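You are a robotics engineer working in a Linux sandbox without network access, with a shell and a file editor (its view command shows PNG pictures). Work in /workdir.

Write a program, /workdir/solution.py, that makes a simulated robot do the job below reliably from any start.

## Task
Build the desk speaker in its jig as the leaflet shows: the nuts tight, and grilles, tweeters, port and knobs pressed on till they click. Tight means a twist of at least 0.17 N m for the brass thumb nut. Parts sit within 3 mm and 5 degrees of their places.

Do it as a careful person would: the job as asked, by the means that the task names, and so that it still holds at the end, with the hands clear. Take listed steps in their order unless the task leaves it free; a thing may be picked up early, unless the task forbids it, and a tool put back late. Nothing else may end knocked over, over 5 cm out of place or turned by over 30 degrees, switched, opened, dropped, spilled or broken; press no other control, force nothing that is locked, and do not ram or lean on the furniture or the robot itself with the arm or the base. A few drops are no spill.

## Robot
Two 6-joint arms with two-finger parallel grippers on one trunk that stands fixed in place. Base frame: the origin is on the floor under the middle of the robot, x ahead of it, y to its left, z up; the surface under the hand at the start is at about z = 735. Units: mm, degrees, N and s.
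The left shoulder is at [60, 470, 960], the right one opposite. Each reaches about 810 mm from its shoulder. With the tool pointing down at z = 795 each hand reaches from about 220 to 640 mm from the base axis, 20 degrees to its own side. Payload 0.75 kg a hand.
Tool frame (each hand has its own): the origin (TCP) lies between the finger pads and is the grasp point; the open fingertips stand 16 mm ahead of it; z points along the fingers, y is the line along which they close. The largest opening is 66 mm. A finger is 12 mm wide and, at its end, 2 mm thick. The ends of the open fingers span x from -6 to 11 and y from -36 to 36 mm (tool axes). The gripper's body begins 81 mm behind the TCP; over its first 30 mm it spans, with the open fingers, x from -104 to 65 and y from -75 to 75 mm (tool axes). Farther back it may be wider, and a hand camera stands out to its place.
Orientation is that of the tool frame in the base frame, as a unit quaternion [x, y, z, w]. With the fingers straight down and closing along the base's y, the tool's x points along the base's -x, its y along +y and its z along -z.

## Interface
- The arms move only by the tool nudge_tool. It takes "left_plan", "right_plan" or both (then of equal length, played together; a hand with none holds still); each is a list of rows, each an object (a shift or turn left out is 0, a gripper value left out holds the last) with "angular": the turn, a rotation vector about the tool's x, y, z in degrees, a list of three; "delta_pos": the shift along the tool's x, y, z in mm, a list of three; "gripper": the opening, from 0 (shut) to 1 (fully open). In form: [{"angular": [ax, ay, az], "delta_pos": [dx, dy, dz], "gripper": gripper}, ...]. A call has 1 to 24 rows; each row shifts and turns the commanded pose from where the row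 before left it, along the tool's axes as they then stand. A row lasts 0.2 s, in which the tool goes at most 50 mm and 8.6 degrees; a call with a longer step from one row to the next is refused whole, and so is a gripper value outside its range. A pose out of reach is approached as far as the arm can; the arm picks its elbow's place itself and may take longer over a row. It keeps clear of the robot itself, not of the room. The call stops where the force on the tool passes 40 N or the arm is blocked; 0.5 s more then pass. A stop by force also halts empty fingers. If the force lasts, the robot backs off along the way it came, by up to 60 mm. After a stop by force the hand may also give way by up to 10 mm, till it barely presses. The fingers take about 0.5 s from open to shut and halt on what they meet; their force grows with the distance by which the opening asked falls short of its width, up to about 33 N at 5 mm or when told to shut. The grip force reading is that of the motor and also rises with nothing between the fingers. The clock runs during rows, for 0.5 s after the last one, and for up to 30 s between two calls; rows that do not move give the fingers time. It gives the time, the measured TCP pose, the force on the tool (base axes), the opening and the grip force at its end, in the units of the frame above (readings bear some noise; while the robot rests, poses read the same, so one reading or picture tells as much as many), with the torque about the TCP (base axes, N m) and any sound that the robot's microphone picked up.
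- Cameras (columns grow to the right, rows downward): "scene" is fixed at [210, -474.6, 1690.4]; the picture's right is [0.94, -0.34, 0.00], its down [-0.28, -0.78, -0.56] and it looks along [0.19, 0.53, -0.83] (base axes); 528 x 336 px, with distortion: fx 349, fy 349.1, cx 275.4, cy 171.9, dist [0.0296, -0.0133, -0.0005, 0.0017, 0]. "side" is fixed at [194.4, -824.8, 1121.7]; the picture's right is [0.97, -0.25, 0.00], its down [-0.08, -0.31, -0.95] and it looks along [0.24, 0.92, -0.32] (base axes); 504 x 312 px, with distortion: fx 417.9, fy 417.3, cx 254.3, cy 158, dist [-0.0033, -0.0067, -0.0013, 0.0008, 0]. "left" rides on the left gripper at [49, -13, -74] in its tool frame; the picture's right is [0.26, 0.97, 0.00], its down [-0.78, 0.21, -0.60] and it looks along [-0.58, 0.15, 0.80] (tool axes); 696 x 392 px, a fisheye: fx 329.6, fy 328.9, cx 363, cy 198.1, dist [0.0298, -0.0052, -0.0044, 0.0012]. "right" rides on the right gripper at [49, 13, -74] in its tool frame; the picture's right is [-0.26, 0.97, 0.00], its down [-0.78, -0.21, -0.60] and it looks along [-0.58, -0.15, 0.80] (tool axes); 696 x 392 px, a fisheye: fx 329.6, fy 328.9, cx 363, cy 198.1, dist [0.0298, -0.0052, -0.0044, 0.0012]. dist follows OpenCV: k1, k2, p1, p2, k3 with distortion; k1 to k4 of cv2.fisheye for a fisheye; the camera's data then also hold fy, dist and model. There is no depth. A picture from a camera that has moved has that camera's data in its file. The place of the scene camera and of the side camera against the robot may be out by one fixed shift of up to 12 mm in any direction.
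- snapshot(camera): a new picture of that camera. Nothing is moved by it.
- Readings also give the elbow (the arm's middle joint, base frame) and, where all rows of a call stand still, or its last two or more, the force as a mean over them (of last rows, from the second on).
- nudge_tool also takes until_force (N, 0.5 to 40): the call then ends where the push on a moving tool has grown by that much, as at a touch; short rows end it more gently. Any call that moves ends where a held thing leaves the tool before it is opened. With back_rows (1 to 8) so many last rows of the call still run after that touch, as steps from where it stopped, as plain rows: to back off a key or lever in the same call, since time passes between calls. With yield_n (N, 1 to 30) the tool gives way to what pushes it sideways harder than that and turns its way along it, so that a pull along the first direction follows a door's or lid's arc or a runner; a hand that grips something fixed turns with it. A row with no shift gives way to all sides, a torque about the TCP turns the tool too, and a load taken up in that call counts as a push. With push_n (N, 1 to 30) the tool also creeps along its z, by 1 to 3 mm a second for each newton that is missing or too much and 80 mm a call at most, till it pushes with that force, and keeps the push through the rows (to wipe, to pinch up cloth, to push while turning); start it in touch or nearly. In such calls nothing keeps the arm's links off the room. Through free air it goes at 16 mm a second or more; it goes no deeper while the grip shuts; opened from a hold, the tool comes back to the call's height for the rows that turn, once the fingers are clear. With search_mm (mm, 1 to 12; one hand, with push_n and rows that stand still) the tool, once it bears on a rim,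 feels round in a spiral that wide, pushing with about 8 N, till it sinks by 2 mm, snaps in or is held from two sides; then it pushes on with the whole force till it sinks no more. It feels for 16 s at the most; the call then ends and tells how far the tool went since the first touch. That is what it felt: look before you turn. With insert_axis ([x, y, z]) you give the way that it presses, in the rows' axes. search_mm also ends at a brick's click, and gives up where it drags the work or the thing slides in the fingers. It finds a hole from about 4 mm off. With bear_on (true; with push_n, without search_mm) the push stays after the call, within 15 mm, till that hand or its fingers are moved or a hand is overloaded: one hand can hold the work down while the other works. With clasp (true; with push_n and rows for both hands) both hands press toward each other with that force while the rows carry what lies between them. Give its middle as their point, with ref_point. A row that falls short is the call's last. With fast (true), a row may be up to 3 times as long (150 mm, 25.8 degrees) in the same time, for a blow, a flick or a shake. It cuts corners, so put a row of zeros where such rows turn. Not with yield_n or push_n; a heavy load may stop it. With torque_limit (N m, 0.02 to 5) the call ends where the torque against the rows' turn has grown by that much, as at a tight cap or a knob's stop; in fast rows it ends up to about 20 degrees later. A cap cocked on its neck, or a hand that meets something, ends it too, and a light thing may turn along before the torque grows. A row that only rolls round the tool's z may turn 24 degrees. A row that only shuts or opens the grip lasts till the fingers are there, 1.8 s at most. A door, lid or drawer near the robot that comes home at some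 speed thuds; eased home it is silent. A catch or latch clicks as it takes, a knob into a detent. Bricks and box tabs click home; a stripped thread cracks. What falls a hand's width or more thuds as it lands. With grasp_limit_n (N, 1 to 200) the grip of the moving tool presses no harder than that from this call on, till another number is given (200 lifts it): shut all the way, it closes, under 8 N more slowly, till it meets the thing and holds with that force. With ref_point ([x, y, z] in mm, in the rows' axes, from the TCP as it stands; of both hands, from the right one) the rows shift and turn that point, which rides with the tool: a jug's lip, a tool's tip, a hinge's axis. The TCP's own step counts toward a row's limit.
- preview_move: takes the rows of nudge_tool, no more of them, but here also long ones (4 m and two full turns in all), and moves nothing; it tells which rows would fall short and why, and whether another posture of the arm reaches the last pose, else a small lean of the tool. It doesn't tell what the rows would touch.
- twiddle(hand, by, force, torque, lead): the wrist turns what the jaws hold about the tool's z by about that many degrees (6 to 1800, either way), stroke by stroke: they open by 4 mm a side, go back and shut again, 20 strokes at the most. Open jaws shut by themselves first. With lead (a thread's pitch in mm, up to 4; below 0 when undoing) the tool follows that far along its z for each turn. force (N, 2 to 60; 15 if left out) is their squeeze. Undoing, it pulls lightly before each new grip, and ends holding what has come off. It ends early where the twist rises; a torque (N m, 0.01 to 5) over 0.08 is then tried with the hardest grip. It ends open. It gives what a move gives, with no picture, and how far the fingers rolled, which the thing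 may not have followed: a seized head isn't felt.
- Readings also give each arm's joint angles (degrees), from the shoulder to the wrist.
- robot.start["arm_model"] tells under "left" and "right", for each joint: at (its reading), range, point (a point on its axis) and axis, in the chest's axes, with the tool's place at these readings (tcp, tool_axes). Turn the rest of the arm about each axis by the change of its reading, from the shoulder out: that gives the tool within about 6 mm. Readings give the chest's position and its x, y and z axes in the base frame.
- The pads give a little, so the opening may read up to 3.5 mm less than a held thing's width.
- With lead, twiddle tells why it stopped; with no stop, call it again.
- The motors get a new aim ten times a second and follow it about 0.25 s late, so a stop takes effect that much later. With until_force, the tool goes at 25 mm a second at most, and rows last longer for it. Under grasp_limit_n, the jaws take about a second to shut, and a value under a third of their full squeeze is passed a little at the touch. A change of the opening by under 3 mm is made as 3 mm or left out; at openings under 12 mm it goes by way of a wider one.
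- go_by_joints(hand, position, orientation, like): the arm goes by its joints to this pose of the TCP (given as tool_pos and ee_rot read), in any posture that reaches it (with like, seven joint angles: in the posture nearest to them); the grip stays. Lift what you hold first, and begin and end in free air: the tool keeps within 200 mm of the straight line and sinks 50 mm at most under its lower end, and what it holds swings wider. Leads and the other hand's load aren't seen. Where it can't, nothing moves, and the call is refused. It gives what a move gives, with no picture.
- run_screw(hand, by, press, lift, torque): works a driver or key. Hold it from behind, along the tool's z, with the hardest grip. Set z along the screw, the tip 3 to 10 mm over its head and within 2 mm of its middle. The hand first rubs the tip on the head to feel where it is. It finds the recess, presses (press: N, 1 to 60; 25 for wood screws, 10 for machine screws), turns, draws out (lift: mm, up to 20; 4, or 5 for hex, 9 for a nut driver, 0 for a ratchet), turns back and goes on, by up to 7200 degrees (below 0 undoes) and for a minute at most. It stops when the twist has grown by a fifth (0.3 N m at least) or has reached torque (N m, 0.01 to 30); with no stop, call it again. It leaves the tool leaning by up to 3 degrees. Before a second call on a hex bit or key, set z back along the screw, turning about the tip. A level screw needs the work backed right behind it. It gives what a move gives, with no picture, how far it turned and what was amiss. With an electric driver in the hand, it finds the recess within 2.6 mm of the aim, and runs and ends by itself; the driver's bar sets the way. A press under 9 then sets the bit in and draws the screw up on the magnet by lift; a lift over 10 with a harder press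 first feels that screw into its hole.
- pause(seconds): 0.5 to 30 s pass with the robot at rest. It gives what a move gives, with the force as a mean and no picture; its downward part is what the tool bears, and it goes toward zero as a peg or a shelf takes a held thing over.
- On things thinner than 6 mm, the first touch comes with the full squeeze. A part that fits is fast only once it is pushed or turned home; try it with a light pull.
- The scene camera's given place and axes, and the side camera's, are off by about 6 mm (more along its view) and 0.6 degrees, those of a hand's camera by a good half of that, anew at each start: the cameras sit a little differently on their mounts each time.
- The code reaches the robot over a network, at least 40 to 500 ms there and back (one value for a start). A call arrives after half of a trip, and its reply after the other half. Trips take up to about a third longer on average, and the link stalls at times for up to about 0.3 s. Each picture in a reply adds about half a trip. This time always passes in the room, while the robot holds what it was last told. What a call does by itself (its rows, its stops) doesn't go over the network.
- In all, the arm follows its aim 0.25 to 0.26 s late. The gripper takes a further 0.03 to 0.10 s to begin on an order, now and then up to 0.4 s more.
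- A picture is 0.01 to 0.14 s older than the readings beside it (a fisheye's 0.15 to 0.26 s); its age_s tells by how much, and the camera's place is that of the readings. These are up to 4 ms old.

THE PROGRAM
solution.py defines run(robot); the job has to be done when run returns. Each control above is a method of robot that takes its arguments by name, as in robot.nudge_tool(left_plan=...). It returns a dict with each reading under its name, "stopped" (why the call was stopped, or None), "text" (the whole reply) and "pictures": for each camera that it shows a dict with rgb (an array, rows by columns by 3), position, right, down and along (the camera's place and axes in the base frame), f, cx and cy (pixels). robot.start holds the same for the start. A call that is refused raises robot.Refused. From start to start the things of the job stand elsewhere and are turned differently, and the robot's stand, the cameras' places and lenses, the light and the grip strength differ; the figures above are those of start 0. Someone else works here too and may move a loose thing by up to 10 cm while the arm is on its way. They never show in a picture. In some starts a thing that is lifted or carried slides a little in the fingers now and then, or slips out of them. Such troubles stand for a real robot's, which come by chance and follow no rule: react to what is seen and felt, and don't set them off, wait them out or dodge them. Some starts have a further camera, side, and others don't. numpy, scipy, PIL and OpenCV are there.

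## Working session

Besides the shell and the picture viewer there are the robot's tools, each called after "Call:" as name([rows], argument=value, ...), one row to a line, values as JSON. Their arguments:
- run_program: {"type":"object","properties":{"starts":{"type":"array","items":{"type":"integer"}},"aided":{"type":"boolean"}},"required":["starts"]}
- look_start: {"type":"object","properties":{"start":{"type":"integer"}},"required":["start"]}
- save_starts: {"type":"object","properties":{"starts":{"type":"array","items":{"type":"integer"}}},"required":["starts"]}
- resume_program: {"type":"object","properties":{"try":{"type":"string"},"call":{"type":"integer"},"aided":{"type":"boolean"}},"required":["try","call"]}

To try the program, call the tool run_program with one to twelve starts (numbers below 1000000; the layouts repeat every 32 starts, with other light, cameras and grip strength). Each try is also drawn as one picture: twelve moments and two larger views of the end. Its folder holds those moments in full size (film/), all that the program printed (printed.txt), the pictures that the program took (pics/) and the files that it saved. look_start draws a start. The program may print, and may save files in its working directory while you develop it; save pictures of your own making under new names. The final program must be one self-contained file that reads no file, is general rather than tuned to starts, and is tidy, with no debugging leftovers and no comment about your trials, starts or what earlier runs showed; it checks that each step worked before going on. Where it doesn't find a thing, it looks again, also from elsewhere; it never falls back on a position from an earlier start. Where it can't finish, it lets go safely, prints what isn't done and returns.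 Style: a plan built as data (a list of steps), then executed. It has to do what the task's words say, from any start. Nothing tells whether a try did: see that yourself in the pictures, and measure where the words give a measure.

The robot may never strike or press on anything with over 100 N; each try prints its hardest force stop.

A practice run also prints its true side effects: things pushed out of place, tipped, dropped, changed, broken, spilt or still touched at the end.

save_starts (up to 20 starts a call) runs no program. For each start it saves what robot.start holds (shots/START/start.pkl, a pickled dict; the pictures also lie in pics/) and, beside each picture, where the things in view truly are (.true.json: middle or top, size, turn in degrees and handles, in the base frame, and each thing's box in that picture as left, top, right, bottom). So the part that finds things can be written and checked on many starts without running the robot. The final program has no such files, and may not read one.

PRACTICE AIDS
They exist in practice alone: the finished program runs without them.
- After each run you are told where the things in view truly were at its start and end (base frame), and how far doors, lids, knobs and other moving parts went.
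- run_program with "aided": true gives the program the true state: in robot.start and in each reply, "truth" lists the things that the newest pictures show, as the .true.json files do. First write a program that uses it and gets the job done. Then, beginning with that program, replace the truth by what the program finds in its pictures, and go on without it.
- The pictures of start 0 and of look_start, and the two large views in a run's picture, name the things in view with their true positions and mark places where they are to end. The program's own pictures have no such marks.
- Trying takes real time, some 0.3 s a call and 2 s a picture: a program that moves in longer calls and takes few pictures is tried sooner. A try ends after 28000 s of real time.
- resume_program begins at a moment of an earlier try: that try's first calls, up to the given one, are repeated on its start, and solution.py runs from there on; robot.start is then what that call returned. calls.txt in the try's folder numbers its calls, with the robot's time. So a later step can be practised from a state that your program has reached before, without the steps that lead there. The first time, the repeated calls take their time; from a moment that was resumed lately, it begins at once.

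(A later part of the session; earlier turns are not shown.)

```bash
cd /workdir; cat src/f_find.py src/g_arms.py
```

```text
# ---------------------------------------------------------------------------------------------
# Finding parts in a picture
# ---------------------------------------------------------------------------------------------

class Plan:
    """A picture redrawn from above for one height, with the direction of its edges."""

    def __init__(self, view, z, region, step):
        (x0, x1), (y0, y1) = region
        self.origin, self.step = np.array([x0, y0]), step
        columns, rows = int((x1 - x0) / step / 8) + 1, int((y1 - y0) / step / 8) + 1
        x, y = np.meshgrid(x0 + step * (8 * np.arange(columns) + 3.5), y0 + step * (8 * np.arange(rows) + 3.5))
        pixels = view.project(np.dstack([x, y, z + 0 * x])).astype(np.float32)
        pixels = cv2.resize(pixels, (8 * columns, 8 * rows), interpolation=cv2.INTER_LINEAR)
        self.image = cv2.GaussianBlur(cv2.remap(view.image, pixels, None, cv2.INTER_LINEAR), (0, 0), 0.7)
        self.shown = cv2.erode(cv2.remap(view.free, pixels, None, cv2.INTER_NEAREST), np.ones((3, 3)))
        dx, dy = (cv2.Sobel(self.image, cv2.CV_32F, a, 1 - a) / 8 for a in (1, 0))
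        xx, xy, yy = (dx * dx).sum(2), (dx * dy).sum(2), (dy * dy).sum(2)
        faint = np.square(0.018 * (np.linalg.norm(self.image, axis=2) + 60))
        self.field = [part * self.shown / (xx + yy + faint) for part in (xx - yy, 2 * xy)]

    def outline_scores(self, size, yaw):
        """How well an outline of this size and turn matches the edges about each place."""
        if len(size) == 1:
            normal = np.linspace(0, 2 * np.pi, 90, False)
            points = size[0] / 2 * np.c_[np.cos(normal), np.sin(normal)]
        else:
            a, b = (np.arange(-length / 2 + 1, length / 2, 1.0) for length in size)
            points = np.vstack([np.c_[a, 0 * a + s * size[1] / 2] for s in SIGNS]
                               + [np.c_[0 * b + s * size[0] / 2, b] for s in SIGNS]) @ rot_z(yaw)[:2, :2].T
            normal = np.radians(yaw + np.r_[np.full(2 * len(a), 90), np.zeros(2 * len(b))])
        cells = np.rint(points / self.step).astype(int)
        half = np.abs(cells).max()
        total = 0
        for field, weights in zip(self.field, (np.cos(2 * normal), np.sin(2 * normal))):
            kernel = np.zeros((2 * half + 1, 2 * half + 1), np.float32)
            np.add.at(kernel, (cells[:, 1] + half, cells[:, 0] + half), weights / len(points))
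            total = total + cv2.filter2D(field, -1, kernel, borderType=cv2.BORDER_CONSTANT)
        return total


def colour_gap(seen, expected):
    """How unlike two colours are: hue counts for much, brightness for little."""
    a, b = np.log(seen + 25), np.log(expected + 25)
    light = (a - b).mean(-1)
    hue = np.linalg.norm(a - b - light[..., None], axis=-1)
    vivid = np.linalg.norm(b - b.mean(-1, keepdims=True), axis=-1)
    return np.hypot(hue / (0.22 + 0.55 * vivid), light / 0.9)


def white_balance(view):
    """The gains that make the table look grey."""
    colours = view.image[::4, ::4][view.free[::4, ::4] > 0]
    dull = colours[(np.ptp(colours, axis=1) < 0.16 * colours.max(1)) & (colours.mean(1) > 70)]
    return np.array(GREY) / np.median(dull, 0) if len(dull) > 200 else np.ones(3)


def likeness(view, shape, T, others=()):
    """The share of the shape's pixels in sight that have its colours, and the share in sight."""
    ends = np.array([shape.low, shape.high])
    corners = view.project(apply(T, [(x, y, z) for x in ends[:, 0] for y in ends[:, 1] for z in ends[:, 2]]))
    pixels = np.dstack(np.meshgrid(*np.linspace(corners.min(0), corners.max(0), 28).T)).reshape(-1, 2)
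    rays = view.rays(pixels)
    whole = np.isfinite(shape.cast(apply(inv(T), view.eye), rays @ T[:3, :3])[0])
    _, colours, which = cast_scene([(shape, T), *others], view.eye, rays)
    shown = (which == 0) & view.shows(pixels)
    if shown.sum() < 5:
        return 0.0, 0.0
    gaps = colour_gap(view.sample(pixels[shown]) * view.gains, colours[shown])
    return float(np.mean(1 / (1 + gaps ** 4))), shown.sum() / whole.sum()


def candidates(view, kind, region, foot=TABLE, yaws=None, most=6, free=lambda T: True):
    """Places where the picture shows the outline and the colour of a kind of part."""
    step = 3.0 if kind.radius > 100 else 1.5
    plan = Plan(view, foot + kind.level, region, step)
    inner = max(3, int(0.6 * min(kind.size) / step))
    fitting = colour_gap(cv2.blur(plan.image, (inner, inner)) * view.gains, kind.colour) < 1.6
    if not (fitting & (plan.shown > 0)).any():
        return []
    if yaws is None:
        yaws = [0] if kind.round else np.arange(0, 180, max(3, 300 / kind.radius))
    scores = np.array([plan.outline_scores(kind.size, yaw) for yaw in yaws])
    best = scores.max(0) * fitting
    apart = 2 * int(max(8, min(kind.size) / 3) / step) + 1
    peaks = np.argwhere((best == cv2.dilate(best, np.ones((apart, apart)))) & (best > 0.2))
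    found = [(best[v, u], upright(*(plan.origin + step * np.array([u, v])), foot, yaws[scores[:, v, u].argmax()]))
             for v, u in peaks[np.argsort(-best[tuple(peaks.T)])[:8 * most]]]
    return [(score, T) for score, T in found if free(T)][:most]

# ---------------------------------------------------------------------------------------------
# Moving the soft arms
# ---------------------------------------------------------------------------------------------

JOINT_STIFFNESS = np.array([0.75, 4.6, 4.0, 0.18, 0.7, 0.18])
TRAVEL, GENTLE, CREEP = 32.0, 12.0, 3.5  # millimetres a row
TURN_SPEED = 6.5  # degrees a row
MOST_ROWS = 24


class Trouble(Exception):
    """Something did not go as planned."""


def joint_lag(side, q, heading):
    """How far each joint's command has to lead it while it moves in its heading."""
    weight = weight_torques(side, q)
    sag = np.array([0, -0.14, 0, 0, 0, 0]) - weight * (0, 0.126, 0.125, 0.3, 0.2, 0)
    return sag + heading * np.array([0.15, 0.18 + 0.083 * weight[1], 0.36, 0.15, 0.17, 0.14])


def lead_for(side, q, force, point):
    """How far each joint's command has to lead it for a point of the hand to press with that force."""
    J = jacobian(side, q, apply(chain(side, q)[2], point))
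    return np.degrees(J[:3].T @ force) / 1000 / JOINT_STIFFNESS


def yaw_and_tilt(T):
    R = T[:3, :3] @ FINGERS_DOWN
    return yaw_of(R), rotvec(rot_z(-yaw_of(R)) @ R)


def within_reach(side, T, longest):
    """The pose, drawn level toward the shoulder till the arm reaches it."""
    w = wrist_of(T) - SHOULDER[side]
    excess = np.hypot(w[0], w[1]) - np.sqrt(max(longest ** 2 - w[2] ** 2, 1))
    return shifted(T, -max(excess, 0) * unit(w * (1, 1, 0)))


def straight(side, A, B, longest):
    """The path from A to B. It turns the way round that keeps the last joint in its range."""
    (yaw_a, tilt_a), (yaw_b, tilt_b) = yaw_and_tilt(A), yaw_and_tilt(B)
    joints = joints_of(side, B) - joints_of(side, A)
    turn = joints[0] - joints[5] + wrap(yaw_b - yaw_a - joints[0] + joints[5])

    def at(s):
        R = rot_z(yaw_a + s * turn) @ rot(tilt_a + s * (tilt_b - tilt_a)) @ FINGERS_DOWN
        return within_reach(side, pose(A[:3, 3] + s * (B[:3, 3] - A[:3, 3]), R), longest)
    return at


def paced(path, speed):
    """Poses along a path, one for each row, in runs that start and end softly."""
    marks = np.linspace(0, 1, 21)
    poses = [path(s) for s in marks]
    steps = [twist_between(A, B, A[:3, 3]) for A, B in zip(poses, poses[1:])]
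    effort = np.cumsum([0] + [max(np.linalg.norm(step[:3]) / speed, np.linalg.norm(step[3:]) / TURN_SPEED, 1e-6)
                              for step in steps])
    runs = int(np.ceil(effort[-1] / 18))
    count = int(np.ceil(effort[-1] / runs + 1.6))
    ramp = np.minimum(np.arange(count), np.arange(count)[::-1]) + 1
    share = np.cumsum(np.minimum(ramp / 3, 1))
    return [[path(s) for s in np.interp((run + share / share[-1]) / runs * effort[-1], effort, marks)]
            for run in range(runs)]


def rows_between(A, B):
    step = inv(A) @ B
    turn = rotvec(step[:3, :3])
    count = int(max(np.linalg.norm(step[:3, 3]) / 49, np.linalg.norm(turn) / 8.5)) + 1
    return [{"delta_pos": (rot(-turn * k / count) @ step[:3, 3] / count).tolist(), "angular": (turn / count).tolist()}
            for k in range(count)]


class Arms:
    """Takes the hands to true poses: it leads each joint by its friction and sag, and trims what is left."""

    def __init__(self, robot):
        self.robot, self.reply = robot, robot.start
        self.calibration = Calibration()
        self.given = {side: inv(self.reading(side)) @ picture_pose(robot.start["pictures"][side]) for side in SIDES}
        self.command = {side: self.joints(side) for side in SIDES}
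        self.heading = {side: np.zeros(6) for side in SIDES}
        self.lag_known = dict.fromkeys(SIDES, False)
        self.command_known = dict.fromkeys(SIDES, False)
        self.load = dict.fromkeys(SIDES, (0.0, TIP))
        self.clicks = 0

    def reading(self, side):
        return pose(self.reply[side + "_tool_pos"], Rotation.from_quat(self.reply[side + "_ee_rot"]).as_matrix())

    def joints(self, side):
        return joints_of(side, self.reading(side))

    def tool(self, side):
        return self.calibration.tool(side, self.joints(side))

    def width(self, side):
        return float(self.reply[side + "_width"])

    def force(self, side):
        return np.array(self.reply.get(side + "_mean force", self.reply[side + "_force"]), float)

    def call(self, control, **arguments):
        try:
            self.reply = getattr(self.robot, control)(**arguments)
        except self.robot.Refused as refusal:
            raise Trouble(f"{control} was refused: {refusal}") from refusal
        self.clicks += "click" in self.reply["text"]
        return self.reply

    def lose_command(self, side):
        """After a call that moved the command by itself, it is taken to be where the hand is."""
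        self.command[side] = self.joints(side)
        self.command_known[side] = self.lag_known[side] = False

    def regain_command(self, side):
        """Puts the command at a known pose. The hand has to be in free air."""
        if not self.command_known[side]:
            q = self.joints(side)
            q = q + joint_lag(side, q, np.zeros(6))
            T = chain(side, q)[2]
            self.call("go_by_joints", hand=side, position=T[:3, 3].tolist(), like=list(self.reply[side + "_joint angles"]),
                      orientation=Rotation.from_matrix(T[:3, :3]).as_quat().tolist())
            self.command[side], self.command_known[side] = q, True

    def play(self, commands, opening=None, rest=0, **options):
        """Runs each hand through its joint commands. Tells whether all rows ran."""
        plans = {}
        for side, path in commands.items():
            poses = [chain(side, q)[2] for q in (self.command[side], *path)]
            plans[side] = [row for A, B in zip(poses, poses[1:]) for row in rows_between(A, B)] or [{}]
            self.command[side] = (self.command[side], *path)[-1]
            if opening is not None:
                plans[side][0]["gripper"] = float(np.clip(opening / FULL_OPENING, 0, 1))
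        length = max(map(len, plans.values())) + rest
        for first in range(0, length, MOST_ROWS):
            reply = self.call("nudge_tool", **options, **{
                side + "_plan": (rows + [{}] * (length - len(rows)))[first:first + MOST_ROWS]
                for side, rows in plans.items()})
            if reply["stopped"] or "out of reach" in reply["text"]:
                for side in plans:
                    self.lose_command(side)
                return False
        return True

    def lead(self, side, path, fine):
        """The commands that take the joints through a path of readings."""
        def usual(q, heading):
            weight, middle = self.load[side]
            return joint_lag(side, q, heading) + lead_for(side, q, weight * UP, middle)

        reached, heading = self.joints(side), self.heading[side]
        extra = self.command[side] - reached - usual(reached, heading)
        extra = np.clip(extra, -0.4, 0.4) * (fine and self.lag_known[side])
        commands = []
        for q in path:
            moving = np.abs(q - reached) > 0.025
            turning = moving & (np.sign(q - reached) != heading)
            heading, extra = np.where(turning, np.sign(q - reached), heading), np.where(turning, 0, extra)
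            reached = np.where(moving, q, reached)
            commands.append(q + usual(q, heading) + extra)
        self.heading[side], self.lag_known[side] = heading, fine
        return commands

    def path(self, side, A, B):
        return straight(side, A, B, self.calibration.longest(side))

    def follow(self, side, path, speed, opening=None, rest=0, **options):
        runs = paced(path, speed)
        for run in runs:
            commands = self.lead(side, [self.calibration.joints(side, T) for T in run], speed <= GENTLE)
            if not self.play({side: commands}, opening, rest if run is runs[-1] else 0, **options):
                return False
        return True

    def go(self, side, T, speed=TRAVEL, opening=None, rest=0, **options):
        """Moves a hand straight to a true pose. Tells whether nothing stopped it."""
        return self.follow(side, self.path(side, self.tool(side), T), speed, opening, rest, **options)

    def go_both(self, goals, rest=0):
        self.play({side: self.lead(side, [self.calibration.joints(side, T) for run in paced(
            self.path(side, self.tool(side), goal), TRAVEL) for T in run], False)
            for side, goal in goals.items()}, rest=rest)

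    def rise(self, side, height, speed=GENTLE, **options):
        return self.go(side, lifted(self.tool(side), height), speed, **options)

    def miss(self, side, T, point):
        """The twist about a point of the hand that is still wanting to the pose."""
        now = self.tool(side)
        return twist_between(now, T, apply(now, point))

    def settle(self, side, T, point=TIP, within=0.35, turn_within=0.4):
        """Trims the hand onto a pose: a wide miss with the whole arm, a small level one with the wrist."""
        for _ in range(6):
            miss = self.miss(side, T, point)
            trace("miss", miss)
            if np.linalg.norm(miss[:2]) > 2.2 or abs(miss[2]) > 2.0 or np.linalg.norm(miss[3:5]) > 1.2:
                self.go(side, T, GENTLE, rest=1)
            elif np.linalg.norm(miss[:2]) > within or abs(miss[5]) > turn_within:
                q = self.joints(side)
                J = jacobian(side, q, apply(chain(side, q)[2], point))[[0, 1, 5], 3:]
                change = np.r_[0, 0, 0, np.linalg.solve(J.T @ J + 0.01 * np.eye(3), J.T @ miss[[0, 1, 5]])]
                kept = self.command[side]
                commands = self.lead(side, [q + 0.5 * change, q + change], True)
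                self.play({side: [np.r_[kept[:3], command[3:]] for command in commands]}, rest=1)
            else:
                return

    def press(self, side, T, force, point, rows=8):
        """Bears down toward a pose with a force, at a point of the hand."""
        end = self.calibration.joints(side, T)
        push = lead_for(side, end, -force * UP, point)
        heading = np.where(np.abs(push) > 0.2, np.sign(push), self.heading[side])
        goal = end + joint_lag(side, end, heading) + push
        self.heading[side], self.lag_known[side] = heading, False
        return self.play({side: np.linspace(self.command[side], goal, rows + 1)[1:]}, rest=3)

    def open_to(self, side, opening):
        self.play({side: []}, opening)

    def shut(self, side, squeeze):
        self.play({side: []}, 0, grasp_limit_n=squeeze)
        self.lag_known[side] = False

    def look(self, side):
        """A picture of a hand's camera. The hand has to be at rest."""
        try:
            picture = self.robot.snapshot(camera=side)["pictures"][side]
        except self.robot.Refused as refusal:
            raise Trouble(f"no picture: {refusal}") from refusal
        return HandView(self.calibration, side, picture, self.given[side], self.width(side))


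class HandView(View):
    """A picture with the joint readings that it was taken at, and with the fingers masked."""

    def __init__(self, calibration, side, picture, given, width):
        self.side, self.q = side, joints_of(side, picture_pose(picture) @ inv(given))
        super().__init__(picture, calibration.camera(side, self.q))
        self.tool = calibration.tool(side, self.q)
        for corners in finger_pieces(width):
            self.hide(apply(self.tool, corners))
        self.gains = white_balance(self)

    def recalibrate(self, calibration):
        self.T, self.tool = calibration.camera(self.side, self.q), calibration.tool(self.side, self.q)
```

```bash
cd /workdir; cat src/h_bench.py src/i_plan.py src/k_run.py
```

```text
# ---------------------------------------------------------------------------------------------
# The bench: what lies where
# ---------------------------------------------------------------------------------------------

CABINET_REGION = ((300, 700), (-250, 320))
KIT_REGION = ((-250, 170), (-545, 520))  # from the cabinet; another job's things lie beyond
STANDS_BEGIN, TRUNK_FRONT = 165.0, 185.0
# In the order in which they are looked for: how many the kit has, and the least quality of a sighting.
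KIT = {BAFFLE: (1, 0.42), GRILLE: (2, 0.42), TWEETER: (2, 0.45), NUT: (4, 0.5), KNOB: (2, 0.45), BATTERY: (1, 0.3),
       PORT: (1, 0.52), DRIVER: (2, 0.45), AMPLIFIER: (1, 0.3), FULL_RACK: (1, 0.35), PAD: (2, 0.45)}


class Part:
    def __init__(self, kind, T):
        self.kind, self.T, self.fitted = kind, T, False


def covers(shape, T, point, margin):
    """Whether a point lies within a margin of a shape's footprint."""
    local = apply(inv(T), point)[:2]
    if not len(shape.boxes):
        return np.linalg.norm(local) < shape.high[0] + margin
    return bool(np.all((local > shape.low[:2] - margin) & (local < shape.high[:2] + margin)))


def quality(view, kind, fit, others):
    like, in_sight = likeness(view, kind.shape, fit.T, others)
    return fit.share * like * min(1.0, in_sight / 0.6)


def sightings(view, kind, region, others, foot=None, taken=()):
    """The poses at which a picture shows a part of this kind, each with its quality."""
    def free(T):
        return not any(covers(shape, U, T[:3, 3], 0.6 * min(kind.size) / 2) for shape, U in taken)

    found = []
    for _, T in candidates(view, kind, region, kind.foot if foot is None else foot, free=free):
        leeway = [5, 5, 1.5, 0.3, 0.3, 0.01 if kind.round else 6]
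        fits = [view.fit(kind.shape, T @ upright(0, 0, 0, yaw), leeway, None, others, (4, 3, 2))
                for yaw in ((0, 180) if kind.period == 360 else (0,))]
        found.append(max(((quality(view, kind, fit, others), fit.T) for fit in fits), key=lambda pair: pair[0]))
    return found


def best_places(found, least, apart):
    """Joins the sightings of one thing. Those that several pictures agree on come first."""
    places = []
    for score, T in sorted(found, key=lambda pair: -pair[0]):
        twin = next((place for place in places if distance(place[1], T) < apart), None)
        if twin is not None:
            twin[0].append(score)
        elif score > least:
            places.append(([score], T))
    places.sort(key=lambda place: -place[0][0] - 0.3 * sum(place[0][1:2]))
    trace("places", [(np.round(scores[:3], 2).tolist(), T[:2, 3].round().tolist()) for scores, T in places])
    return [T for _, T in places]


class Bench:
    def __init__(self, calibration):
        self.calibration, self.parts, self.fixtures = calibration, [], []

    @property
    def cabinet(self):
        return self.calibration.cabinet()

    def of_kind(self, kind):
        return [part for part in self.parts if part.kind is kind]

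    def lacking(self):
        return [kind for kind, (count, _) in KIT.items()
                if len(self.of_kind(DIVIDER if kind is FULL_RACK else kind)) < count]

    def things(self, *without):
        """Everything that may hide something else, as pairs of shape and pose."""
        return [(CABINET.shape, self.cabinet)] + [
            (part.kind.shape, part.T) for part in self.parts if part not in without]

    def region(self):
        return np.array(KIT_REGION) + self.cabinet[:2, 3:]

    def find_cabinet(self, views):
        fits = [(view.search(CABINET.shape, T, [12, 12, 12, 4, 4, 4], view.eye, 16), view) for view in views
                for _, T in candidates(view, CABINET, CABINET_REGION, yaws=np.arange(-30, 31, 3), most=3)]
        fit, view = max(fits, key=lambda pair: pair[0].share * min(pair[0].count, 400), default=(Fit(None), None))
        trace("cabinet", fit.share, fit.count)
        if fit.share < 0.62 or fit.count < 200:
            return False
        self.calibration.x[24:] = *fit.T[:2, 3], yaw_of(fit.T)
        self.calibration.learn(view.side, view.q, inv(view.T) @ fit.T, fit.information)
        return True

    def calibrate(self, views):
        """Learns the arms' errors from where the empty cabinet shows in the pictures."""
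        for view in sorted(views, key=lambda view: np.linalg.norm(view.eye - self.cabinet[:3, 3])):
            view.recalibrate(self.calibration)
            fit = view.search(CABINET.shape, self.cabinet, [12, 12, 12, 4, 4, 4], view.eye, 50)
            trace("calibrate", view.side, fit.share, fit.count, twist_between(self.cabinet, fit.T, view.eye))
            if fit.share > 0.55 and fit.count > 100:
                self.calibration.learn(view.side, view.q, inv(view.T) @ fit.T, fit.information)

    def find_parts(self, views):
        """Adds the parts that are still lacking, as far as the pictures show them."""
        for view in views:
            view.recalibrate(self.calibration)
        for kind in self.lacking():
            least = KIT[kind][1]
            region, things = self.region(), self.things()
            if kind.foot > TABLE or kind is PAD:
                region[0, 1] -= 45
            found = [pair for view in views for pair in sightings(view, kind, region, things, taken=things + self.fixtures)]
            trace("kind", kind.name)
            for T in best_places(found, least, max(14, 0.4 * min(kind.size))):
                if kind in self.lacking() and not any(
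                        covers(kind.shape, part.T, T[:3, 3], 12) for part in self.of_kind(kind)):
                    self.add(kind, upright(*T[:2, 3], kind.foot, yaw_of(T)))

    def add(self, kind, T):
        if kind is FULL_RACK:
            self.fixtures.append((RACK, T))
            self.parts += [Part(DIVIDER, T @ pose((0, y, 0))) for y in RACK_SLOTS]
        else:
            self.fixtures += [(REST, T)] if kind is BAFFLE else []
            self.parts.append(Part(kind, T))

    def relief(self, *without):
        return Relief(self.things(*without) + self.fixtures + [(JIG, self.cabinet)], self.cabinet[0, 3] + STANDS_BEGIN)


class Relief:
    """A map of the heights of the things on the bench, as they are and grown by some margins."""

    CORNER, CELLS = np.array([100, -800]), (750, 1600)
    MARGINS, PENALTIES = (0, 2, 5, 11), np.array([20.0, 3.0, 1.2, 0.5])

    def __init__(self, things, stands):
        self.stands = stands
        heights = np.full(self.CELLS[::-1], TABLE - 1, np.float32)
        tops = [(apply(T, size[5] * UP)[2], self._outline(kind, size, T))
                for shape, T in things for kind, size, _, _ in shape.solids]
        for top, outline in sorted(tops, key=lambda pair: pair[0]):
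            cv2.fillConvexPoly(heights, np.rint(16 * (outline - self.CORNER)).astype(np.int32), float(top), shift=4)
        self.heights = np.array([cv2.dilate(heights, cv2.getStructuringElement(cv2.MORPH_ELLIPSE, (2 * m + 1,) * 2))
                                 for m in self.MARGINS])

    @staticmethod
    def _outline(kind, size, T):
        if kind == "box":
            return apply(T, size[[[0, 1, 5], [3, 1, 5], [3, 4, 5], [0, 4, 5]]])[:, :2]
        angle = np.linspace(0, 2 * np.pi, 20, False)
        return apply(T, size[[0, 1, 5]] + size[3] * np.c_[np.cos(angle), np.sin(angle), 0 * angle])[:, :2]

    def depths(self, points):
        """How far the points lie below the surface at the most, for each margin."""
        cells = np.clip(np.rint(points[:, :2] - self.CORNER).astype(int), 0, np.array(self.CELLS) - 1)
        return (self.heights[:, cells[:, 1], cells[:, 0]] - points[:, 2]).max(1)

    def overreach(self, points):
        """How far the points reach into where the leaflet and the other stands may be."""
        high = points[points[:, 2] > TABLE + 30]
        return (high[:, 0] - self.stands - np.minimum(0.3 * (high[:, 2] - TABLE), 35)).max(initial=0)

    def penalty(self, points):
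        """What it counts against a pose that its points come near things, the stands or the trunk."""
        near = 0.08 * max(0, TRUNK_FRONT - points[:, 0].min())
        return self.PENALTIES @ np.clip(self.depths(points) / 8, 0, 5) ** 0.5 + 0.15 * self.overreach(points) + near

# ---------------------------------------------------------------------------------------------
# Choosing how to hold a part, and by which way it gets to its place
# ---------------------------------------------------------------------------------------------

PICK_SLACK, RELEASE_SLACK = 11.0, 6.0
RELAY_COST = 5.0


class Hold:
    """A hand on a part. G is the tool's pose in the part's axes."""

    def __init__(self, side, grip, turn):
        self.side, self.grip, self.pitch, self.G = side, grip, turn[1], grip.tool(*turn)


class Leg:
    """One carry. Its two poses are those of the part, turned within its symmetry as the hold needs."""

    def __init__(self, cost, hold=None, source=None, target=None, final=True):
        self.cost, self.hold, self.source, self.target, self.final = cost, hold, source, target, final


def posture_cost(side, T, rise, longest):
    """What it counts against a pose that the arm is near its limits there or straight above it."""
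    spare = longest - max(stretch(side, T), stretch(side, lifted(T, rise)))
    if spare < 2:
        return np.inf
    _, lift, elbow, roll, bend, spin = joints_of(side, T)
    if lift > 65 or elbow > 165 or abs(roll) > 115 or not 24 < bend < 118 or abs(spin) > 158:
        return np.inf
    return max(0, 16 - spare) / 6 + max(0, 50 - bend) / 12 + (spin / 110) ** 2


def shortlist(table):
    """The two cheapest holds for each arm and pitch, the cheapest first."""
    holds = []
    for hold in sorted(table, key=lambda hold: table[hold][0]):
        if sum((other.side, other.pitch) == (hold.side, hold.pitch) for other in holds) < 2:
            holds.append(hold)
    return holds


class Planner:
    def __init__(self, bench, part):
        self.bench, self.part, self.kind, self.relief = bench, part, part.kind, bench.relief(part)
        self.longest = {side: bench.calibration.longest(side) for side in SIDES}
        self.points = {slack: hand_points(min(FULL_OPENING, self.kind.grips[0].width + slack))
                       for slack in (PICK_SLACK, RELEASE_SLACK)}

    def costs(self, holds, T, rise, slack):
        """For each hold that works on the part at T: its cost, and the part's best turn for it."""
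        turns = [T @ upright(0, 0, 0, yaw) for yaw in range(0, 360, self.kind.period)]
        table = {}
        for hold in holds:
            for U in turns:
                tool = U @ hold.G
                cost = posture_cost(hold.side, tool, rise, self.longest[hold.side]) + 0.05 * max(hold.pitch, -2 * hold.pitch)
                if cost < table.get(hold, (np.inf,))[0]:
                    cost += self.relief.penalty(apply(tool, self.points[slack]))
                    if cost < table.get(hold, (np.inf,))[0]:
                        table[hold] = cost, U
        return table

    def free_spots(self):
        """Places on the table between the arms where the part may be put down for a while."""
        if self.kind.foot > TABLE:
            return []
        x, y = self.bench.cabinet[:2, 3]
        angle = np.linspace(0, 2 * np.pi, 24, False)
        disc = np.vstack([r * np.c_[np.cos(angle), np.sin(angle), 0 * angle]
                          for r in np.linspace(0, self.kind.radius, 5)])
        spots = [upright(x - back, aside, TABLE) for aside in sorted(range(-200, 201, 20), key=abs)
                 for back in (190, 165, 140, 115)]
        spots = [T for T in spots if self.relief.depths(apply(T, disc))[-1] < 0]
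        chosen = []
        for T in spots:
            if all(distance(T, U) > 30 for U in chosen):
                chosen.append(T)
        return [T @ upright(0, 0, 0, yaw) for T in chosen[:12] for yaw in range(0, self.kind.period, 30)]

    def first_leg(self, target, rise, stops=(), avoid=()):
        """The first carry of the best way to the target, straight or by a stop where the grip is changed."""
        holds = [Hold(side, grip, turn) for side in SIDES for grip in self.kind.grips for turn in grip.turns]
        taking = self.costs(holds, self.part.T, self.kind.height + 10, PICK_SLACK)
        giving = self.costs(holds, target, rise, RELEASE_SLACK)
        legs = [Leg(taking[hold][0] + giving[hold][0], hold, taking[hold][1], giving[hold][1])
                for hold in taking if hold in giving]
        best = min(legs, key=lambda leg: leg.cost, default=Leg(np.inf))
        first, second = shortlist(taking), shortlist(giving)
        if first and second and best.cost > taking[first[0]][0] + giving[second[0]][0] + RELAY_COST:
            for stop in [*stops, *self.free_spots()]:
                down = self.costs(first, stop, self.kind.height + 15, RELEASE_SLACK)
                up = self.costs(second, stop, self.kind.height + 15, PICK_SLACK)
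                onward = RELAY_COST + min((up[hold][0] + giving[hold][0] for hold in up), default=np.inf)
                for hold, (cost, U) in down.items():
                    if taking[hold][0] + cost + onward < best.cost:
                        best = Leg(taking[hold][0] + cost + onward, hold, taking[hold][1], U, final=False)
        return best

# ---------------------------------------------------------------------------------------------
# The plan
# ---------------------------------------------------------------------------------------------

class Step:
    """A part, its seat in the cabinet's axes, how far above that it first may touch, and how it is fixed."""

    def __init__(self, kind, seat, entry, finish, stops=(), aside=0.0):
        self.kind, self.seat, self.entry, self.finish = kind, pose(seat), entry, finish
        self.stops, self.aside = [pose(stop) for stop in stops], aside


PLAN = [
    Step(BATTERY, (-26, 0, FLOOR), 7.5, Worker.lay_in),
    Step(AMPLIFIER, (29, 0, FLOOR), 9.0, Worker.lay_in),
    Step(DIVIDER, (0, -42, FLOOR), 61.0, Worker.lay_in, stops=[(0, 42, FLOOR)]),
    Step(DIVIDER, (0, 42, FLOOR), 61.0, Worker.lay_in),
    Step(PAD, (0, -84.5, FLOOR), 61.0, Worker.drop_in, stops=[(0, 84.5, FLOOR)]),
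    Step(PAD, (0, 84.5, FLOOR), 61.0, Worker.drop_in),
    Step(BAFFLE, (0, 0, RIM), 20.0, Worker.lay_in, aside=42.0),
    *[Step(NUT, (x, y, FACE), 8.3, Worker.screw_on) for x, y in STUDS],
    *[Step(DRIVER, (-18, y, FACE - 21), 21.0, Worker.lay_in) for y in (78, -78)],
    *[Step(GRILLE, (-18, y, FACE), 10.0, Worker.click_in) for y in (78, -78)],
    Step(PORT, (-26, 0, FACE - 35), 35.0, Worker.click_in),
    *[Step(TWEETER, (38, y, FACE - 11), 11.0, Worker.click_in) for y in (78, -78)],
    *[Step(KNOB, (39, y, FACE + 1), 10.0, Worker.click_in) for y in (16, -16)],
]


def run(robot):
    worker = Worker(robot)
    worker.survey()
    for step in PLAN:
        try:
            worker.fit(step)
        except Trouble as trouble:
            print(trouble)
            if worker.hold:
                worker.let_go(worker.hold.side, worker.hold.grip.width, 60)
```

```bash
cd /workdir; cat src/j_work.py; cat tmp/build.py tmp/devtail.py; cat tmp/fitsdb.py
```

```text
# ---------------------------------------------------------------------------------------------
# Looking, taking and fitting
# ---------------------------------------------------------------------------------------------

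MIRROR = {"left": 1, "right": -1}
LOOK_BACK = 58.0


def station(side, x, y, z, yaw=0.0, pitch=0.0):
    """A pose of the left hand, or its mirror image for the right one."""
    return pose((x, MIRROR[side] * y, z), pointing(MIRROR[side] * yaw, pitch))


def parking(side):
    return station(side, 330, 430, 1000)


def levelled(T):
    return upright(*T[:3, 3], yaw_of(T))


class Worker:
    def __init__(self, robot):
        self.arms = Arms(robot)
        self.calibration = self.arms.calibration
        self.bench = Bench(self.calibration)
        self.hold = None

    # Getting about

    def travel(self, side, goal, part=None, opening=None, rest=3):
        """Takes a hand, with the part that it may hold, over everything on the way to a pose."""
        arms, relief = self.arms, self.bench.relief(part)
        other = SIDES[1 - SIDES.index(side)]
        if distance(arms.tool(other), parking(other)) > 40 and distance(goal, parking(side)) > 1:
            self.travel(other, parking(other), rest=0)
        points = hand_points(arms.width(side) if opening is None else max(opening, arms.width(side)))
        if part:
            points = np.vstack([points, apply(inv(self.hold.G), part.kind.shape.rigid_edges[:, :3])])
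        start = arms.tool(side)
        samples = [arms.path(side, start, goal)(s) for s in np.linspace(0, 1, 30)]
        wanting = [relief.depths(apply(T, points))[-1] + 14 for T in samples]
        level = max([T[2, 3] + more for T, more in zip(samples, wanting) if more > 0], default=0)
        if level > start[2, 3] + 2:
            arms.rise(side, level - start[2, 3], 20)
        arms.regain_command(side)
        start, above = arms.tool(side), lifted(goal, max(0, level - goal[2, 3]))
        path, last = arms.path(side, start, above), level < goal[2, 3] + 2
        allowed = [relief.overreach(apply(T, points)) for T in (start, above)]

        def clear_of_stands(s):
            excess = relief.overreach(apply(path(s), points)) - np.interp(s, (0, 1), allowed)
            return shifted(path(s), np.array([-max(excess, 0), 0, 0]))

        if not (arms.follow(side, clear_of_stands, TRAVEL, opening, rest * last)
                and (last or arms.go(side, goal, 20, rest=rest))):
            raise Trouble(f"the {side} arm was stopped on its way")

    def survey(self):
        """Finds the cameras' mounts, the cabinet and the kit's parts."""
        arms, bench, views = self.arms, self.bench, []
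        for side in SIDES:
            picture = arms.robot.start["pictures"][side]
            self.calibration.mount[side], share = find_mount(picture, arms.given[side])
            trace("mount", side, share, twist_between(arms.given[side], self.calibration.mount[side], TIP))
            arms.regain_command(side)
        for left, right in ((290, 290), (480, 100), (290, 290), (100, 480)):
            arms.go_both({"left": station("left", 350, left, 1035, 0, -14),
                          "right": station("right", 350, right, 1035, 0, -14)}, rest=3)
            if len(views) != 4 or left != right:
                views += [arms.look(side) for side in SIDES]
        if not bench.find_cabinet(views):
            raise Trouble("the cabinet is not in sight")
        for side in SIDES:
            x, y = bench.cabinet[:2, 3] * (1, MIRROR[side])
            self.travel(side, station(side, x + 30, y + 215, 985, -80))
            views.append(arms.look(side))
        bench.calibrate(views)
        bench.find_parts(views)
        trace("calibration", self.calibration.x)

    # Seeing

    def sight(self, view, part, T):
        """Fits a part that stands near T. Gives the fit, or None where the picture doesn't show it there."""
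        kind, others = part.kind, self.bench.things(part)
        leeway = [6, 6, 2.5, 0.5, 0.5, 0.01 if kind.round else 5]
        fit = view.search(kind.shape, T, leeway, apply(T, kind.middle), 30, others)
        score = quality(view, kind, fit, others) if fit.count else 0.0
        trace("sight", kind.name, fit.share, fit.count, score, twist_between(T, fit.T, T[:3, 3]))
        trace_fit("sight", view, [(kind.shape, fit.T)], others)
        return fit if score > 0.25 else None

    def see_held(self, view, part):
        """Finds how the part sits in the fingers."""
        hold, kind = self.hold, part.kind
        T = view.tool @ inv(hold.G)
        axes = np.kron(np.eye(2), view.tool[:3, :3])
        leeway = axes @ np.diag(np.square([2.0, 0.8, 2.0, 1.5, 3.0, 1.5])) @ axes.T
        fit = view.fit(kind.shape, T, leeway, apply(view.tool, TIP), (), (12, 8, 5, 3, 2))
        moved = twist_between(T, fit.T, apply(view.tool, TIP))
        trace("held", kind.name, fit.share, fit.count, axes.T @ moved)
        if fit.share > 0.35:
            hold.G = inv(fit.T) @ view.tool
        part.T = view.tool @ inv(hold.G)

    def see_host(self, view, host, *without):
        """Finds the cabinet, or the baffle on it, in a picture."""
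        shape, T = (host.kind.shape, host.T) if host else (CABINET.shape, self.bench.cabinet)
        others = [(part.kind.shape, part.T) for part in self.bench.parts if part is not host and part not in without]
        fit = view.search(shape, T, [5, 5, 4, 1.0, 1.0, 1.5], view.eye, 24, others)
        trace("host", fit.share, fit.count, twist_between(T, fit.T, T[:3, 3]))
        trace_fit("host", view, [(shape, fit.T)] + [(p.kind.shape, p.T) for p in self.bench.parts if
                  np.linalg.norm(p.T[:3, 3] - apply(view.tool, TIP)) < 90 and p is not host and p not in without], others)
        return fit.T if fit.share > 0.35 and fit.count > 40 else None

    # Taking

    def pick(self, part, leg):
        arms, hold, kind, side = self.arms, leg.hold, part.kind, leg.hold.side
        back = pose((0, 0, -LOOK_BACK - kind.height + hold.grip.point[2]))
        self.travel(side, leg.source @ hold.G @ back, opening=FULL_OPENING)
        fit = self.sight(arms.look(side), part, leg.source)
        if fit is None:
            raise Trouble(f"the {kind.name} is not where it was")
        part.T = fit.T
        grasp = part.T @ hold.G
        above = lifted(grasp, kind.height - hold.grip.point[2] + 5)
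        arms.go(side, above, GENTLE, hold.grip.width + PICK_SLACK, rest=1)
        arms.settle(side, above, TIP, 0.6, 1.0)
        arms.go(side, shifted(arms.tool(side), (grasp - arms.tool(side))[2, 3] * UP), 2 * CREEP, rest=1)
        trace("down", arms.miss(side, grasp, TIP))
        G = inv(part.T) @ arms.tool(side)
        arms.shut(side, kind.squeeze)
        trace("shut", arms.width(side), arms.reply[side + "_grip_force"], arms.miss(side, grasp, TIP))
        if arms.width(side) < 0.5 * hold.grip.width:
            self.let_go(side, hold.grip.width, 30)
            raise Trouble(f"the fingers missed the {kind.name}")
        across = (G[:3, 3] - hold.G[:3, 3]) @ G[:3, 1]
        hold.G, self.hold = shifted(G, -across * G[:3, 1]), hold
        arms.load[side] = kind.weight, apply(inv(hold.G), kind.middle)
        arms.rise(side, 25, GENTLE)

    def let_go(self, side, width, height):
        arms = self.arms
        arms.open_to(side, max(width + 2, arms.width(side) + RELEASE_SLACK))
        arms.load[side], self.hold = (0.0, TIP), None
        arms.rise(side, height)

    # Fitting

    def line_up(self, part, host, seat, entry):
        """Brings the held part over its seat, just short of the first touch. Gives the seat's pose as seen."""
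        arms, hold, side = self.arms, self.hold, self.hold.side
        target = None
        for _ in range(4):
            view = arms.look(side)
            self.see_held(view, part)
            seen = self.see_host(view, host)
            if seen is not None and (target is None or part.kind is not BAFFLE):
                target = seen @ seat
            if target is None:
                raise Trouble("the cabinet is not where it was")
            tip = inv(hold.G)[:3, 3]
            miss = arms.miss(side, lifted(target, entry + 4) @ hold.G, tip)
            trace("line up", miss)
            if np.linalg.norm(miss[:2]) < 2.5 and np.linalg.norm(miss[3:]) < 2.0 and abs(miss[2]) < 6:
                break
            arms.go(side, lifted(target, entry + 6) @ hold.G, GENTLE, rest=3)
        arms.settle(side, lifted(target, entry + 4) @ hold.G, tip, 0.25, 0.15 if part.kind is BAFFLE else 0.5)
        return target

    def height_over(self, target):
        """How far the held part is above a pose."""
        return (self.arms.tool(self.hold.side) @ inv(self.hold.G) - target)[2, 3]

    def lower(self, target, height, speed=CREEP):
        """Lowers the held part straight down to a height over a pose. Tells by how much it fell short."""
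        side = self.hold.side
        self.arms.rise(side, height - self.height_over(target), speed, rest=2)
        trace("lower", height, self.height_over(target), self.arms.miss(side, target @ self.hold.G, inv(self.hold.G)[:3, 3]),
              self.arms.force(side), self.arms.width(side))
        return self.height_over(target) - height

    def enter(self, part, target, entry):
        """Lowers the part past its first touch, feeling about where it catches."""
        arms, side = self.arms, self.hold.side
        for aside in ((0, 0), (0.9, 0), (-0.9, 0), (0, 0.9), (0, -0.9), (0.9, 0.9), (-0.9, -0.9), (0.9, -0.9), (-0.9, 0.9)):
            if aside != (0, 0):
                arms.rise(side, entry + 7 - self.height_over(target), CREEP)
                goal = shifted(target, (*aside, entry + 3)) @ self.hold.G
                arms.go(side, goal, CREEP, rest=1)
                arms.settle(side, goal, inv(self.hold.G)[:3, 3], 0.25)
            if self.lower(target, entry - 4.5) < 2.0:
                return
            arms.lag_known[side] = False
        raise Trouble(f"the {part.kind.name} does not go in")

    def check(self, part, host, seat, side):
        """Looks at a part that was let go. Gives how far it is from its seat."""
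        arms = self.arms
        self.travel(side, arms.tool(side) @ pose((0, 0, -30)), opening=FULL_OPENING)
        view = arms.look(side)
        seen = None if part.kind is BAFFLE else self.see_host(view, host, part)
        target = part.T if seen is None else seen @ seat
        others = self.bench.things(part) if host is None else [(host.kind.shape, target @ inv(seat))]
        fit = view.fit(part.kind.shape, target, [3, 3, 3, 3, 3, 0.01 if part.kind.round else 3], None, others, (8, 5, 3, 2))
        trace("check", part.kind.name, fit.share, fit.count, twist_between(target, fit.T, target[:3, 3]))
        trace_fit("check", view, [(part.kind.shape, fit.T)], others)

    def fit(self, step):
        arms, bench = self.arms, self.bench
        host = next((part for part in bench.of_kind(BAFFLE) if part.fitted), None)
        base = host.T if host else bench.cabinet
        target = bench.cabinet @ step.seat
        for _ in range(3):
            loose = [part for part in bench.of_kind(step.kind) if not part.fitted]
            stops = [bench.cabinet @ seat for seat in step.stops]
            leg, part = min(((Planner(bench, part).first_leg(target, step.entry + 10, stops), part) for part in loose),
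                            key=lambda pair: pair[0].cost + distance(pair[1].T, target) / 300)
            if leg.hold is None:
                raise Trouble(f"the {step.kind.name} is out of reach")
            hold, side = leg.hold, leg.hold.side
            trace("LEG", step.kind.name, leg.cost, leg.final, side, hold.pitch, leg.source[:3, 3], yaw_and_tilt(leg.source @ hold.G),
                  leg.target[:3, 3], yaw_and_tilt(leg.target @ hold.G))
            self.pick(part, leg)
            seat = inv(base) @ leg.target
            if leg.final or leg.target[2, 3] > TABLE + 1:
                self.travel(side, shifted(leg.target, (step.aside, 0, step.entry + 9)) @ hold.G, part)
                seen = self.line_up(part, host, seat, step.entry)
                step.finish(self, part, seen, step)
                part.T = leg.target
                self.let_go(side, hold.grip.width, max(30, step.entry + 10))
                self.check(part, host, seat, side)
            else:
                self.travel(side, lifted(leg.target, 16) @ hold.G, part)
                self.see_held(arms.look(side), part)
                arms.go(side, lifted(leg.target, 8) @ hold.G, GENTLE)
                self.lower(leg.target, -2.5)
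                part.T = leg.target
                self.let_go(side, hold.grip.width, part.kind.height + 10)
            if leg.final:
                part.fitted = True
                return

    def lay_in(self, part, target, step):
        self.enter(part, target, step.entry)
        if step.entry > 14:
            self.lower(target, 4, 2 * CREEP)
        self.lower(target, -2.0)

    def drop_in(self, part, target, step):
        self.lower(target, 7, 2 * CREEP)

    def click_in(self, part, target, step):
        arms, side = self.arms, self.hold.side
        self.enter(part, target, step.entry)
        self.lower(target, 1.0)
        clicks = arms.clicks
        for force in (8, 14, 20, 26, 31):
            here = arms.tool(side)
            arms.press(side, lifted(here, -0.5), force, inv(self.hold.G)[:3, 3], 3)
            trace("press", force, self.height_over(target), arms.miss(side, target @ self.hold.G, inv(self.hold.G)[:3, 3]), arms.force(side))
            if arms.clicks > clicks:
                break
        arms.press(side, arms.tool(side), 2, TIP, 3)

    def screw_on(self, part, target, step):
        arms, side = self.arms, self.hold.side
        self.lower(target, step.entry - 4)
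        for _ in range(12):
            arms.call("twiddle", hand=side, by=360, force=12, torque=0.22, lead=1.0)
            arms.lose_command(side)
            trace("twiddle", self.height_over(target), arms.width(side))
            arms.call("pause", seconds=0.6)
            arms.look(side)
            if "twist" in arms.reply["text"]:
                break
"""build.py [final] [start:steps ...]"""
import sys,glob,pickle,re,ast
src=''.join(open(f).read() for f in sorted(glob.glob('/workdir/src/[a-z]_*.py')))
if sys.argv[1:2]==['final']:
    lines=src.split('\n'); drop=set()
    for n in ast.walk(ast.parse(src)):
        if isinstance(n,ast.Expr) and isinstance(n.value,ast.Call) and getattr(n.value.func,'id','').startswith('trace'): drop|=set(range(n.lineno-1,n.end_lineno))
    src='\n'.join(l for i,l in enumerate(lines) if i not in drop)
else:
    steps={}
    for a in sys.argv[1:]:
        s,l=a.split(':'); st=pickle.load(open(f'/workdir/shots/{s}/start.pkl','rb'))
        steps[tuple(round(v) for v in st['left_tool_pos'])]=[int(i) for i in l.split(',') if i]
    src+=open('/workdir/tmp/devtail.py').read()+f'\n\n_STEPS = {steps}\n'
compile(src,'solution.py','exec'); open('/workdir/solution.py','w').write(src)


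# ---- development only ----
import pickle as _pickle, traceback as _traceback, time as _time
np.set_printoptions(suppress=True, precision=2, linewidth=250)
_LOG, _STATE = [], {"calls": 0, "time": 0.0, "file": None}


def _short(x):
    if isinstance(x, (float, np.floating)): return "%.2f" % x
    if isinstance(x, np.ndarray): return "[" + " ".join("%.1f" % v if abs(v) >= 10 else "%.2f" % v for v in x.ravel()) + "]"
    if isinstance(x, tuple): return "(" + " ".join(map(_short, x)) + ")"
    return str(x)


def trace(*a):
    if _STATE["file"] is None: _STATE["file"] = open("trace.txt", "w")
    print("%d %.0fs" % (_STATE["calls"], _STATE["time"]), *map(_short, a), file=_STATE["file"], flush=True)


def trace_fit(tag, view, things, others=()):
    im = (255 * (np.clip(view.image, 0, 255) / 255.) ** .8 * np.where(view.free, 1, .8)[..., None]).astype(np.uint8)[..., ::-1]
    z = cv2.warpAffine(im, np.array([[2, 0, 0], [0, 2, 0]], float), (1392, 784), flags=cv2.INTER_CUBIC)
    for sh, T in things:
        rows, st = sh.seen(view, T, [o for o in others if o[1] is not T], most=5000)
        if not len(rows): continue
        px, n = view.normals(apply(T, rows[:, :3]), rows[:, 3:6] @ T[:3, :3].T); off, m = view.edge_offsets(px, n, st, 2)
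        for p, o, k in zip(px, off, m):
            cv2.circle(z, tuple(np.rint(p * 32).astype(int)), 18, (0, 255, 0) if abs(o) < 1 and k > .02 else (255, 0, 255), -1, cv2.LINE_AA, 4)
    cv2.imwrite("o%04d_%s.jpg" % (_STATE["calls"], tag), z, [cv2.IMWRITE_JPEG_QUALITY, 85])
    _LOG.append(dict(fit=tag, call=_STATE["calls"], side=view.side, q=view.q, cam=view.T, tool=view.tool, poses=[T for _, T in things]))


class _Proxy:
    def __init__(self, robot):
        self._robot, self.start, self.Refused = robot, robot.start, robot.Refused
        _LOG.append(dict(start=self._slim(robot.start)))

    @staticmethod
    def _slim(r):
        r = dict(r)
        if r.get("pictures"): r["pictures"] = {c: {k: v for k, v in p.items() if k != "rgb"} for c, p in r["pictures"].items()}
        return r

    def __getattr__(self, name):
        def call(**kw):
            _STATE["calls"] += 1
            try: r = getattr(self._robot, name)(**kw)
            except self.Refused as e:
                trace("REFUSED", name, str(e)[:200]); _LOG.append(dict(name=name, kw=kw, refused=str(e))); raise
            _STATE["time"] = r.get("time", _STATE["time"])
            _LOG.append(dict(name=name, kw=kw, reply=self._slim(r)))
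            odd = [l for l in r["text"].split("\n") if l and not (l.startswith(("left_", "right_", "chest", "time", "stops so far")) or "joints allow" in l)]
            if name != "snapshot" and (odd or r.get("stopped")): trace("SAID", name, r.get("stopped"), " | ".join(odd)[:420])
            return r
        return call


_run = run


def run(robot):
    global PLAN
    key = tuple(round(v) for v in robot.start["left_tool_pos"])
    near = [k for k in _STEPS if np.abs(np.subtract(k, key)).max() < 3]
    if near: PLAN = [PLAN[i] for i in _STEPS[near[0]]]
    began = _time.time()
    try: _run(_Proxy(robot))
    except Exception: print(_traceback.format_exc()[-900:])
    finally:
        print("robot %.0f s, real %.0f s, %d calls" % (_STATE["time"], _time.time() - began, _STATE["calls"]))
        _pickle.dump(_LOG, open("log.pkl", "wb"))
from dev import *
import os,re
def fits(run):
    """every traced fit of a run with its picture"""
    L=pickle.load(open(f'/workdir/runs/{run}/log.pkl','rb')); files=sorted(f for f in glob.glob(f'/workdir/runs/{run}/pics/*.png') if not os.path.basename(f).startswith('000'))
    tr={}
    for l in open(f'/workdir/runs/{run}/trace.txt'):
        w=l.split()
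        if w[2] in('sight','check','held'): tr[(int(w[0]),w[2])]=w[3]
    k=-1; out=[]; width={}
    for l in L:
        if l.get('name')=='snapshot' and 'reply' in l: k+=1
        if 'reply' in l: width.update({h:l['reply'][h+'_width'] for h in SIDES if h+'_width' in l['reply']})
        if 'fit' in l: out.append(dict(l,run=run,file=files[k],width=width[l['side']],name=tr.get((l['call'],l['fit'] if l['fit']!='host' else 'held'))))
    return out
def view_of(f):
    v=View(loadpic(f['file']),f['cam']); v.tool=f['tool']
    for c in finger_pieces(f['width']): v.hide(apply(f['tool'],c))
    v.gains=white_balance(v); return v
def crop(f,T,z,half,size=330,things=None):
    v=view_of(f); c=v.project(apply(T,(0,0,z))); r=max(12,half*329/np.linalg.norm(apply(T,(0,0,z))-v.eye)); s=size/2/r
    if things: im=overlay(v,things,s,(c[0]-r,c[1]-r,c[0]+r+1,c[1]+r+1))[:size,:size]
    else:
        im=(255*(loadpic(f['file'])['rgb']/255.)**.75).astype(np.uint8)[...,::-1]
        im=cv2.warpAffine(im,np.array([[s,0,-(c[0]-r)*s],[0,s,-(c[1]-r)*s]]),(size,size),flags=cv2.INTER_CUBIC)
    im=np.ascontiguousarray(im); cv2.putText(im,'%s %d %s'%(f['run'][4:].replace('start',''),f['call'],f['fit']),(3,12),0,.42,(0,255,255),1); return im
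R8=[f'008_start{s}' for s in (0,16,5,9,23,2)]
```

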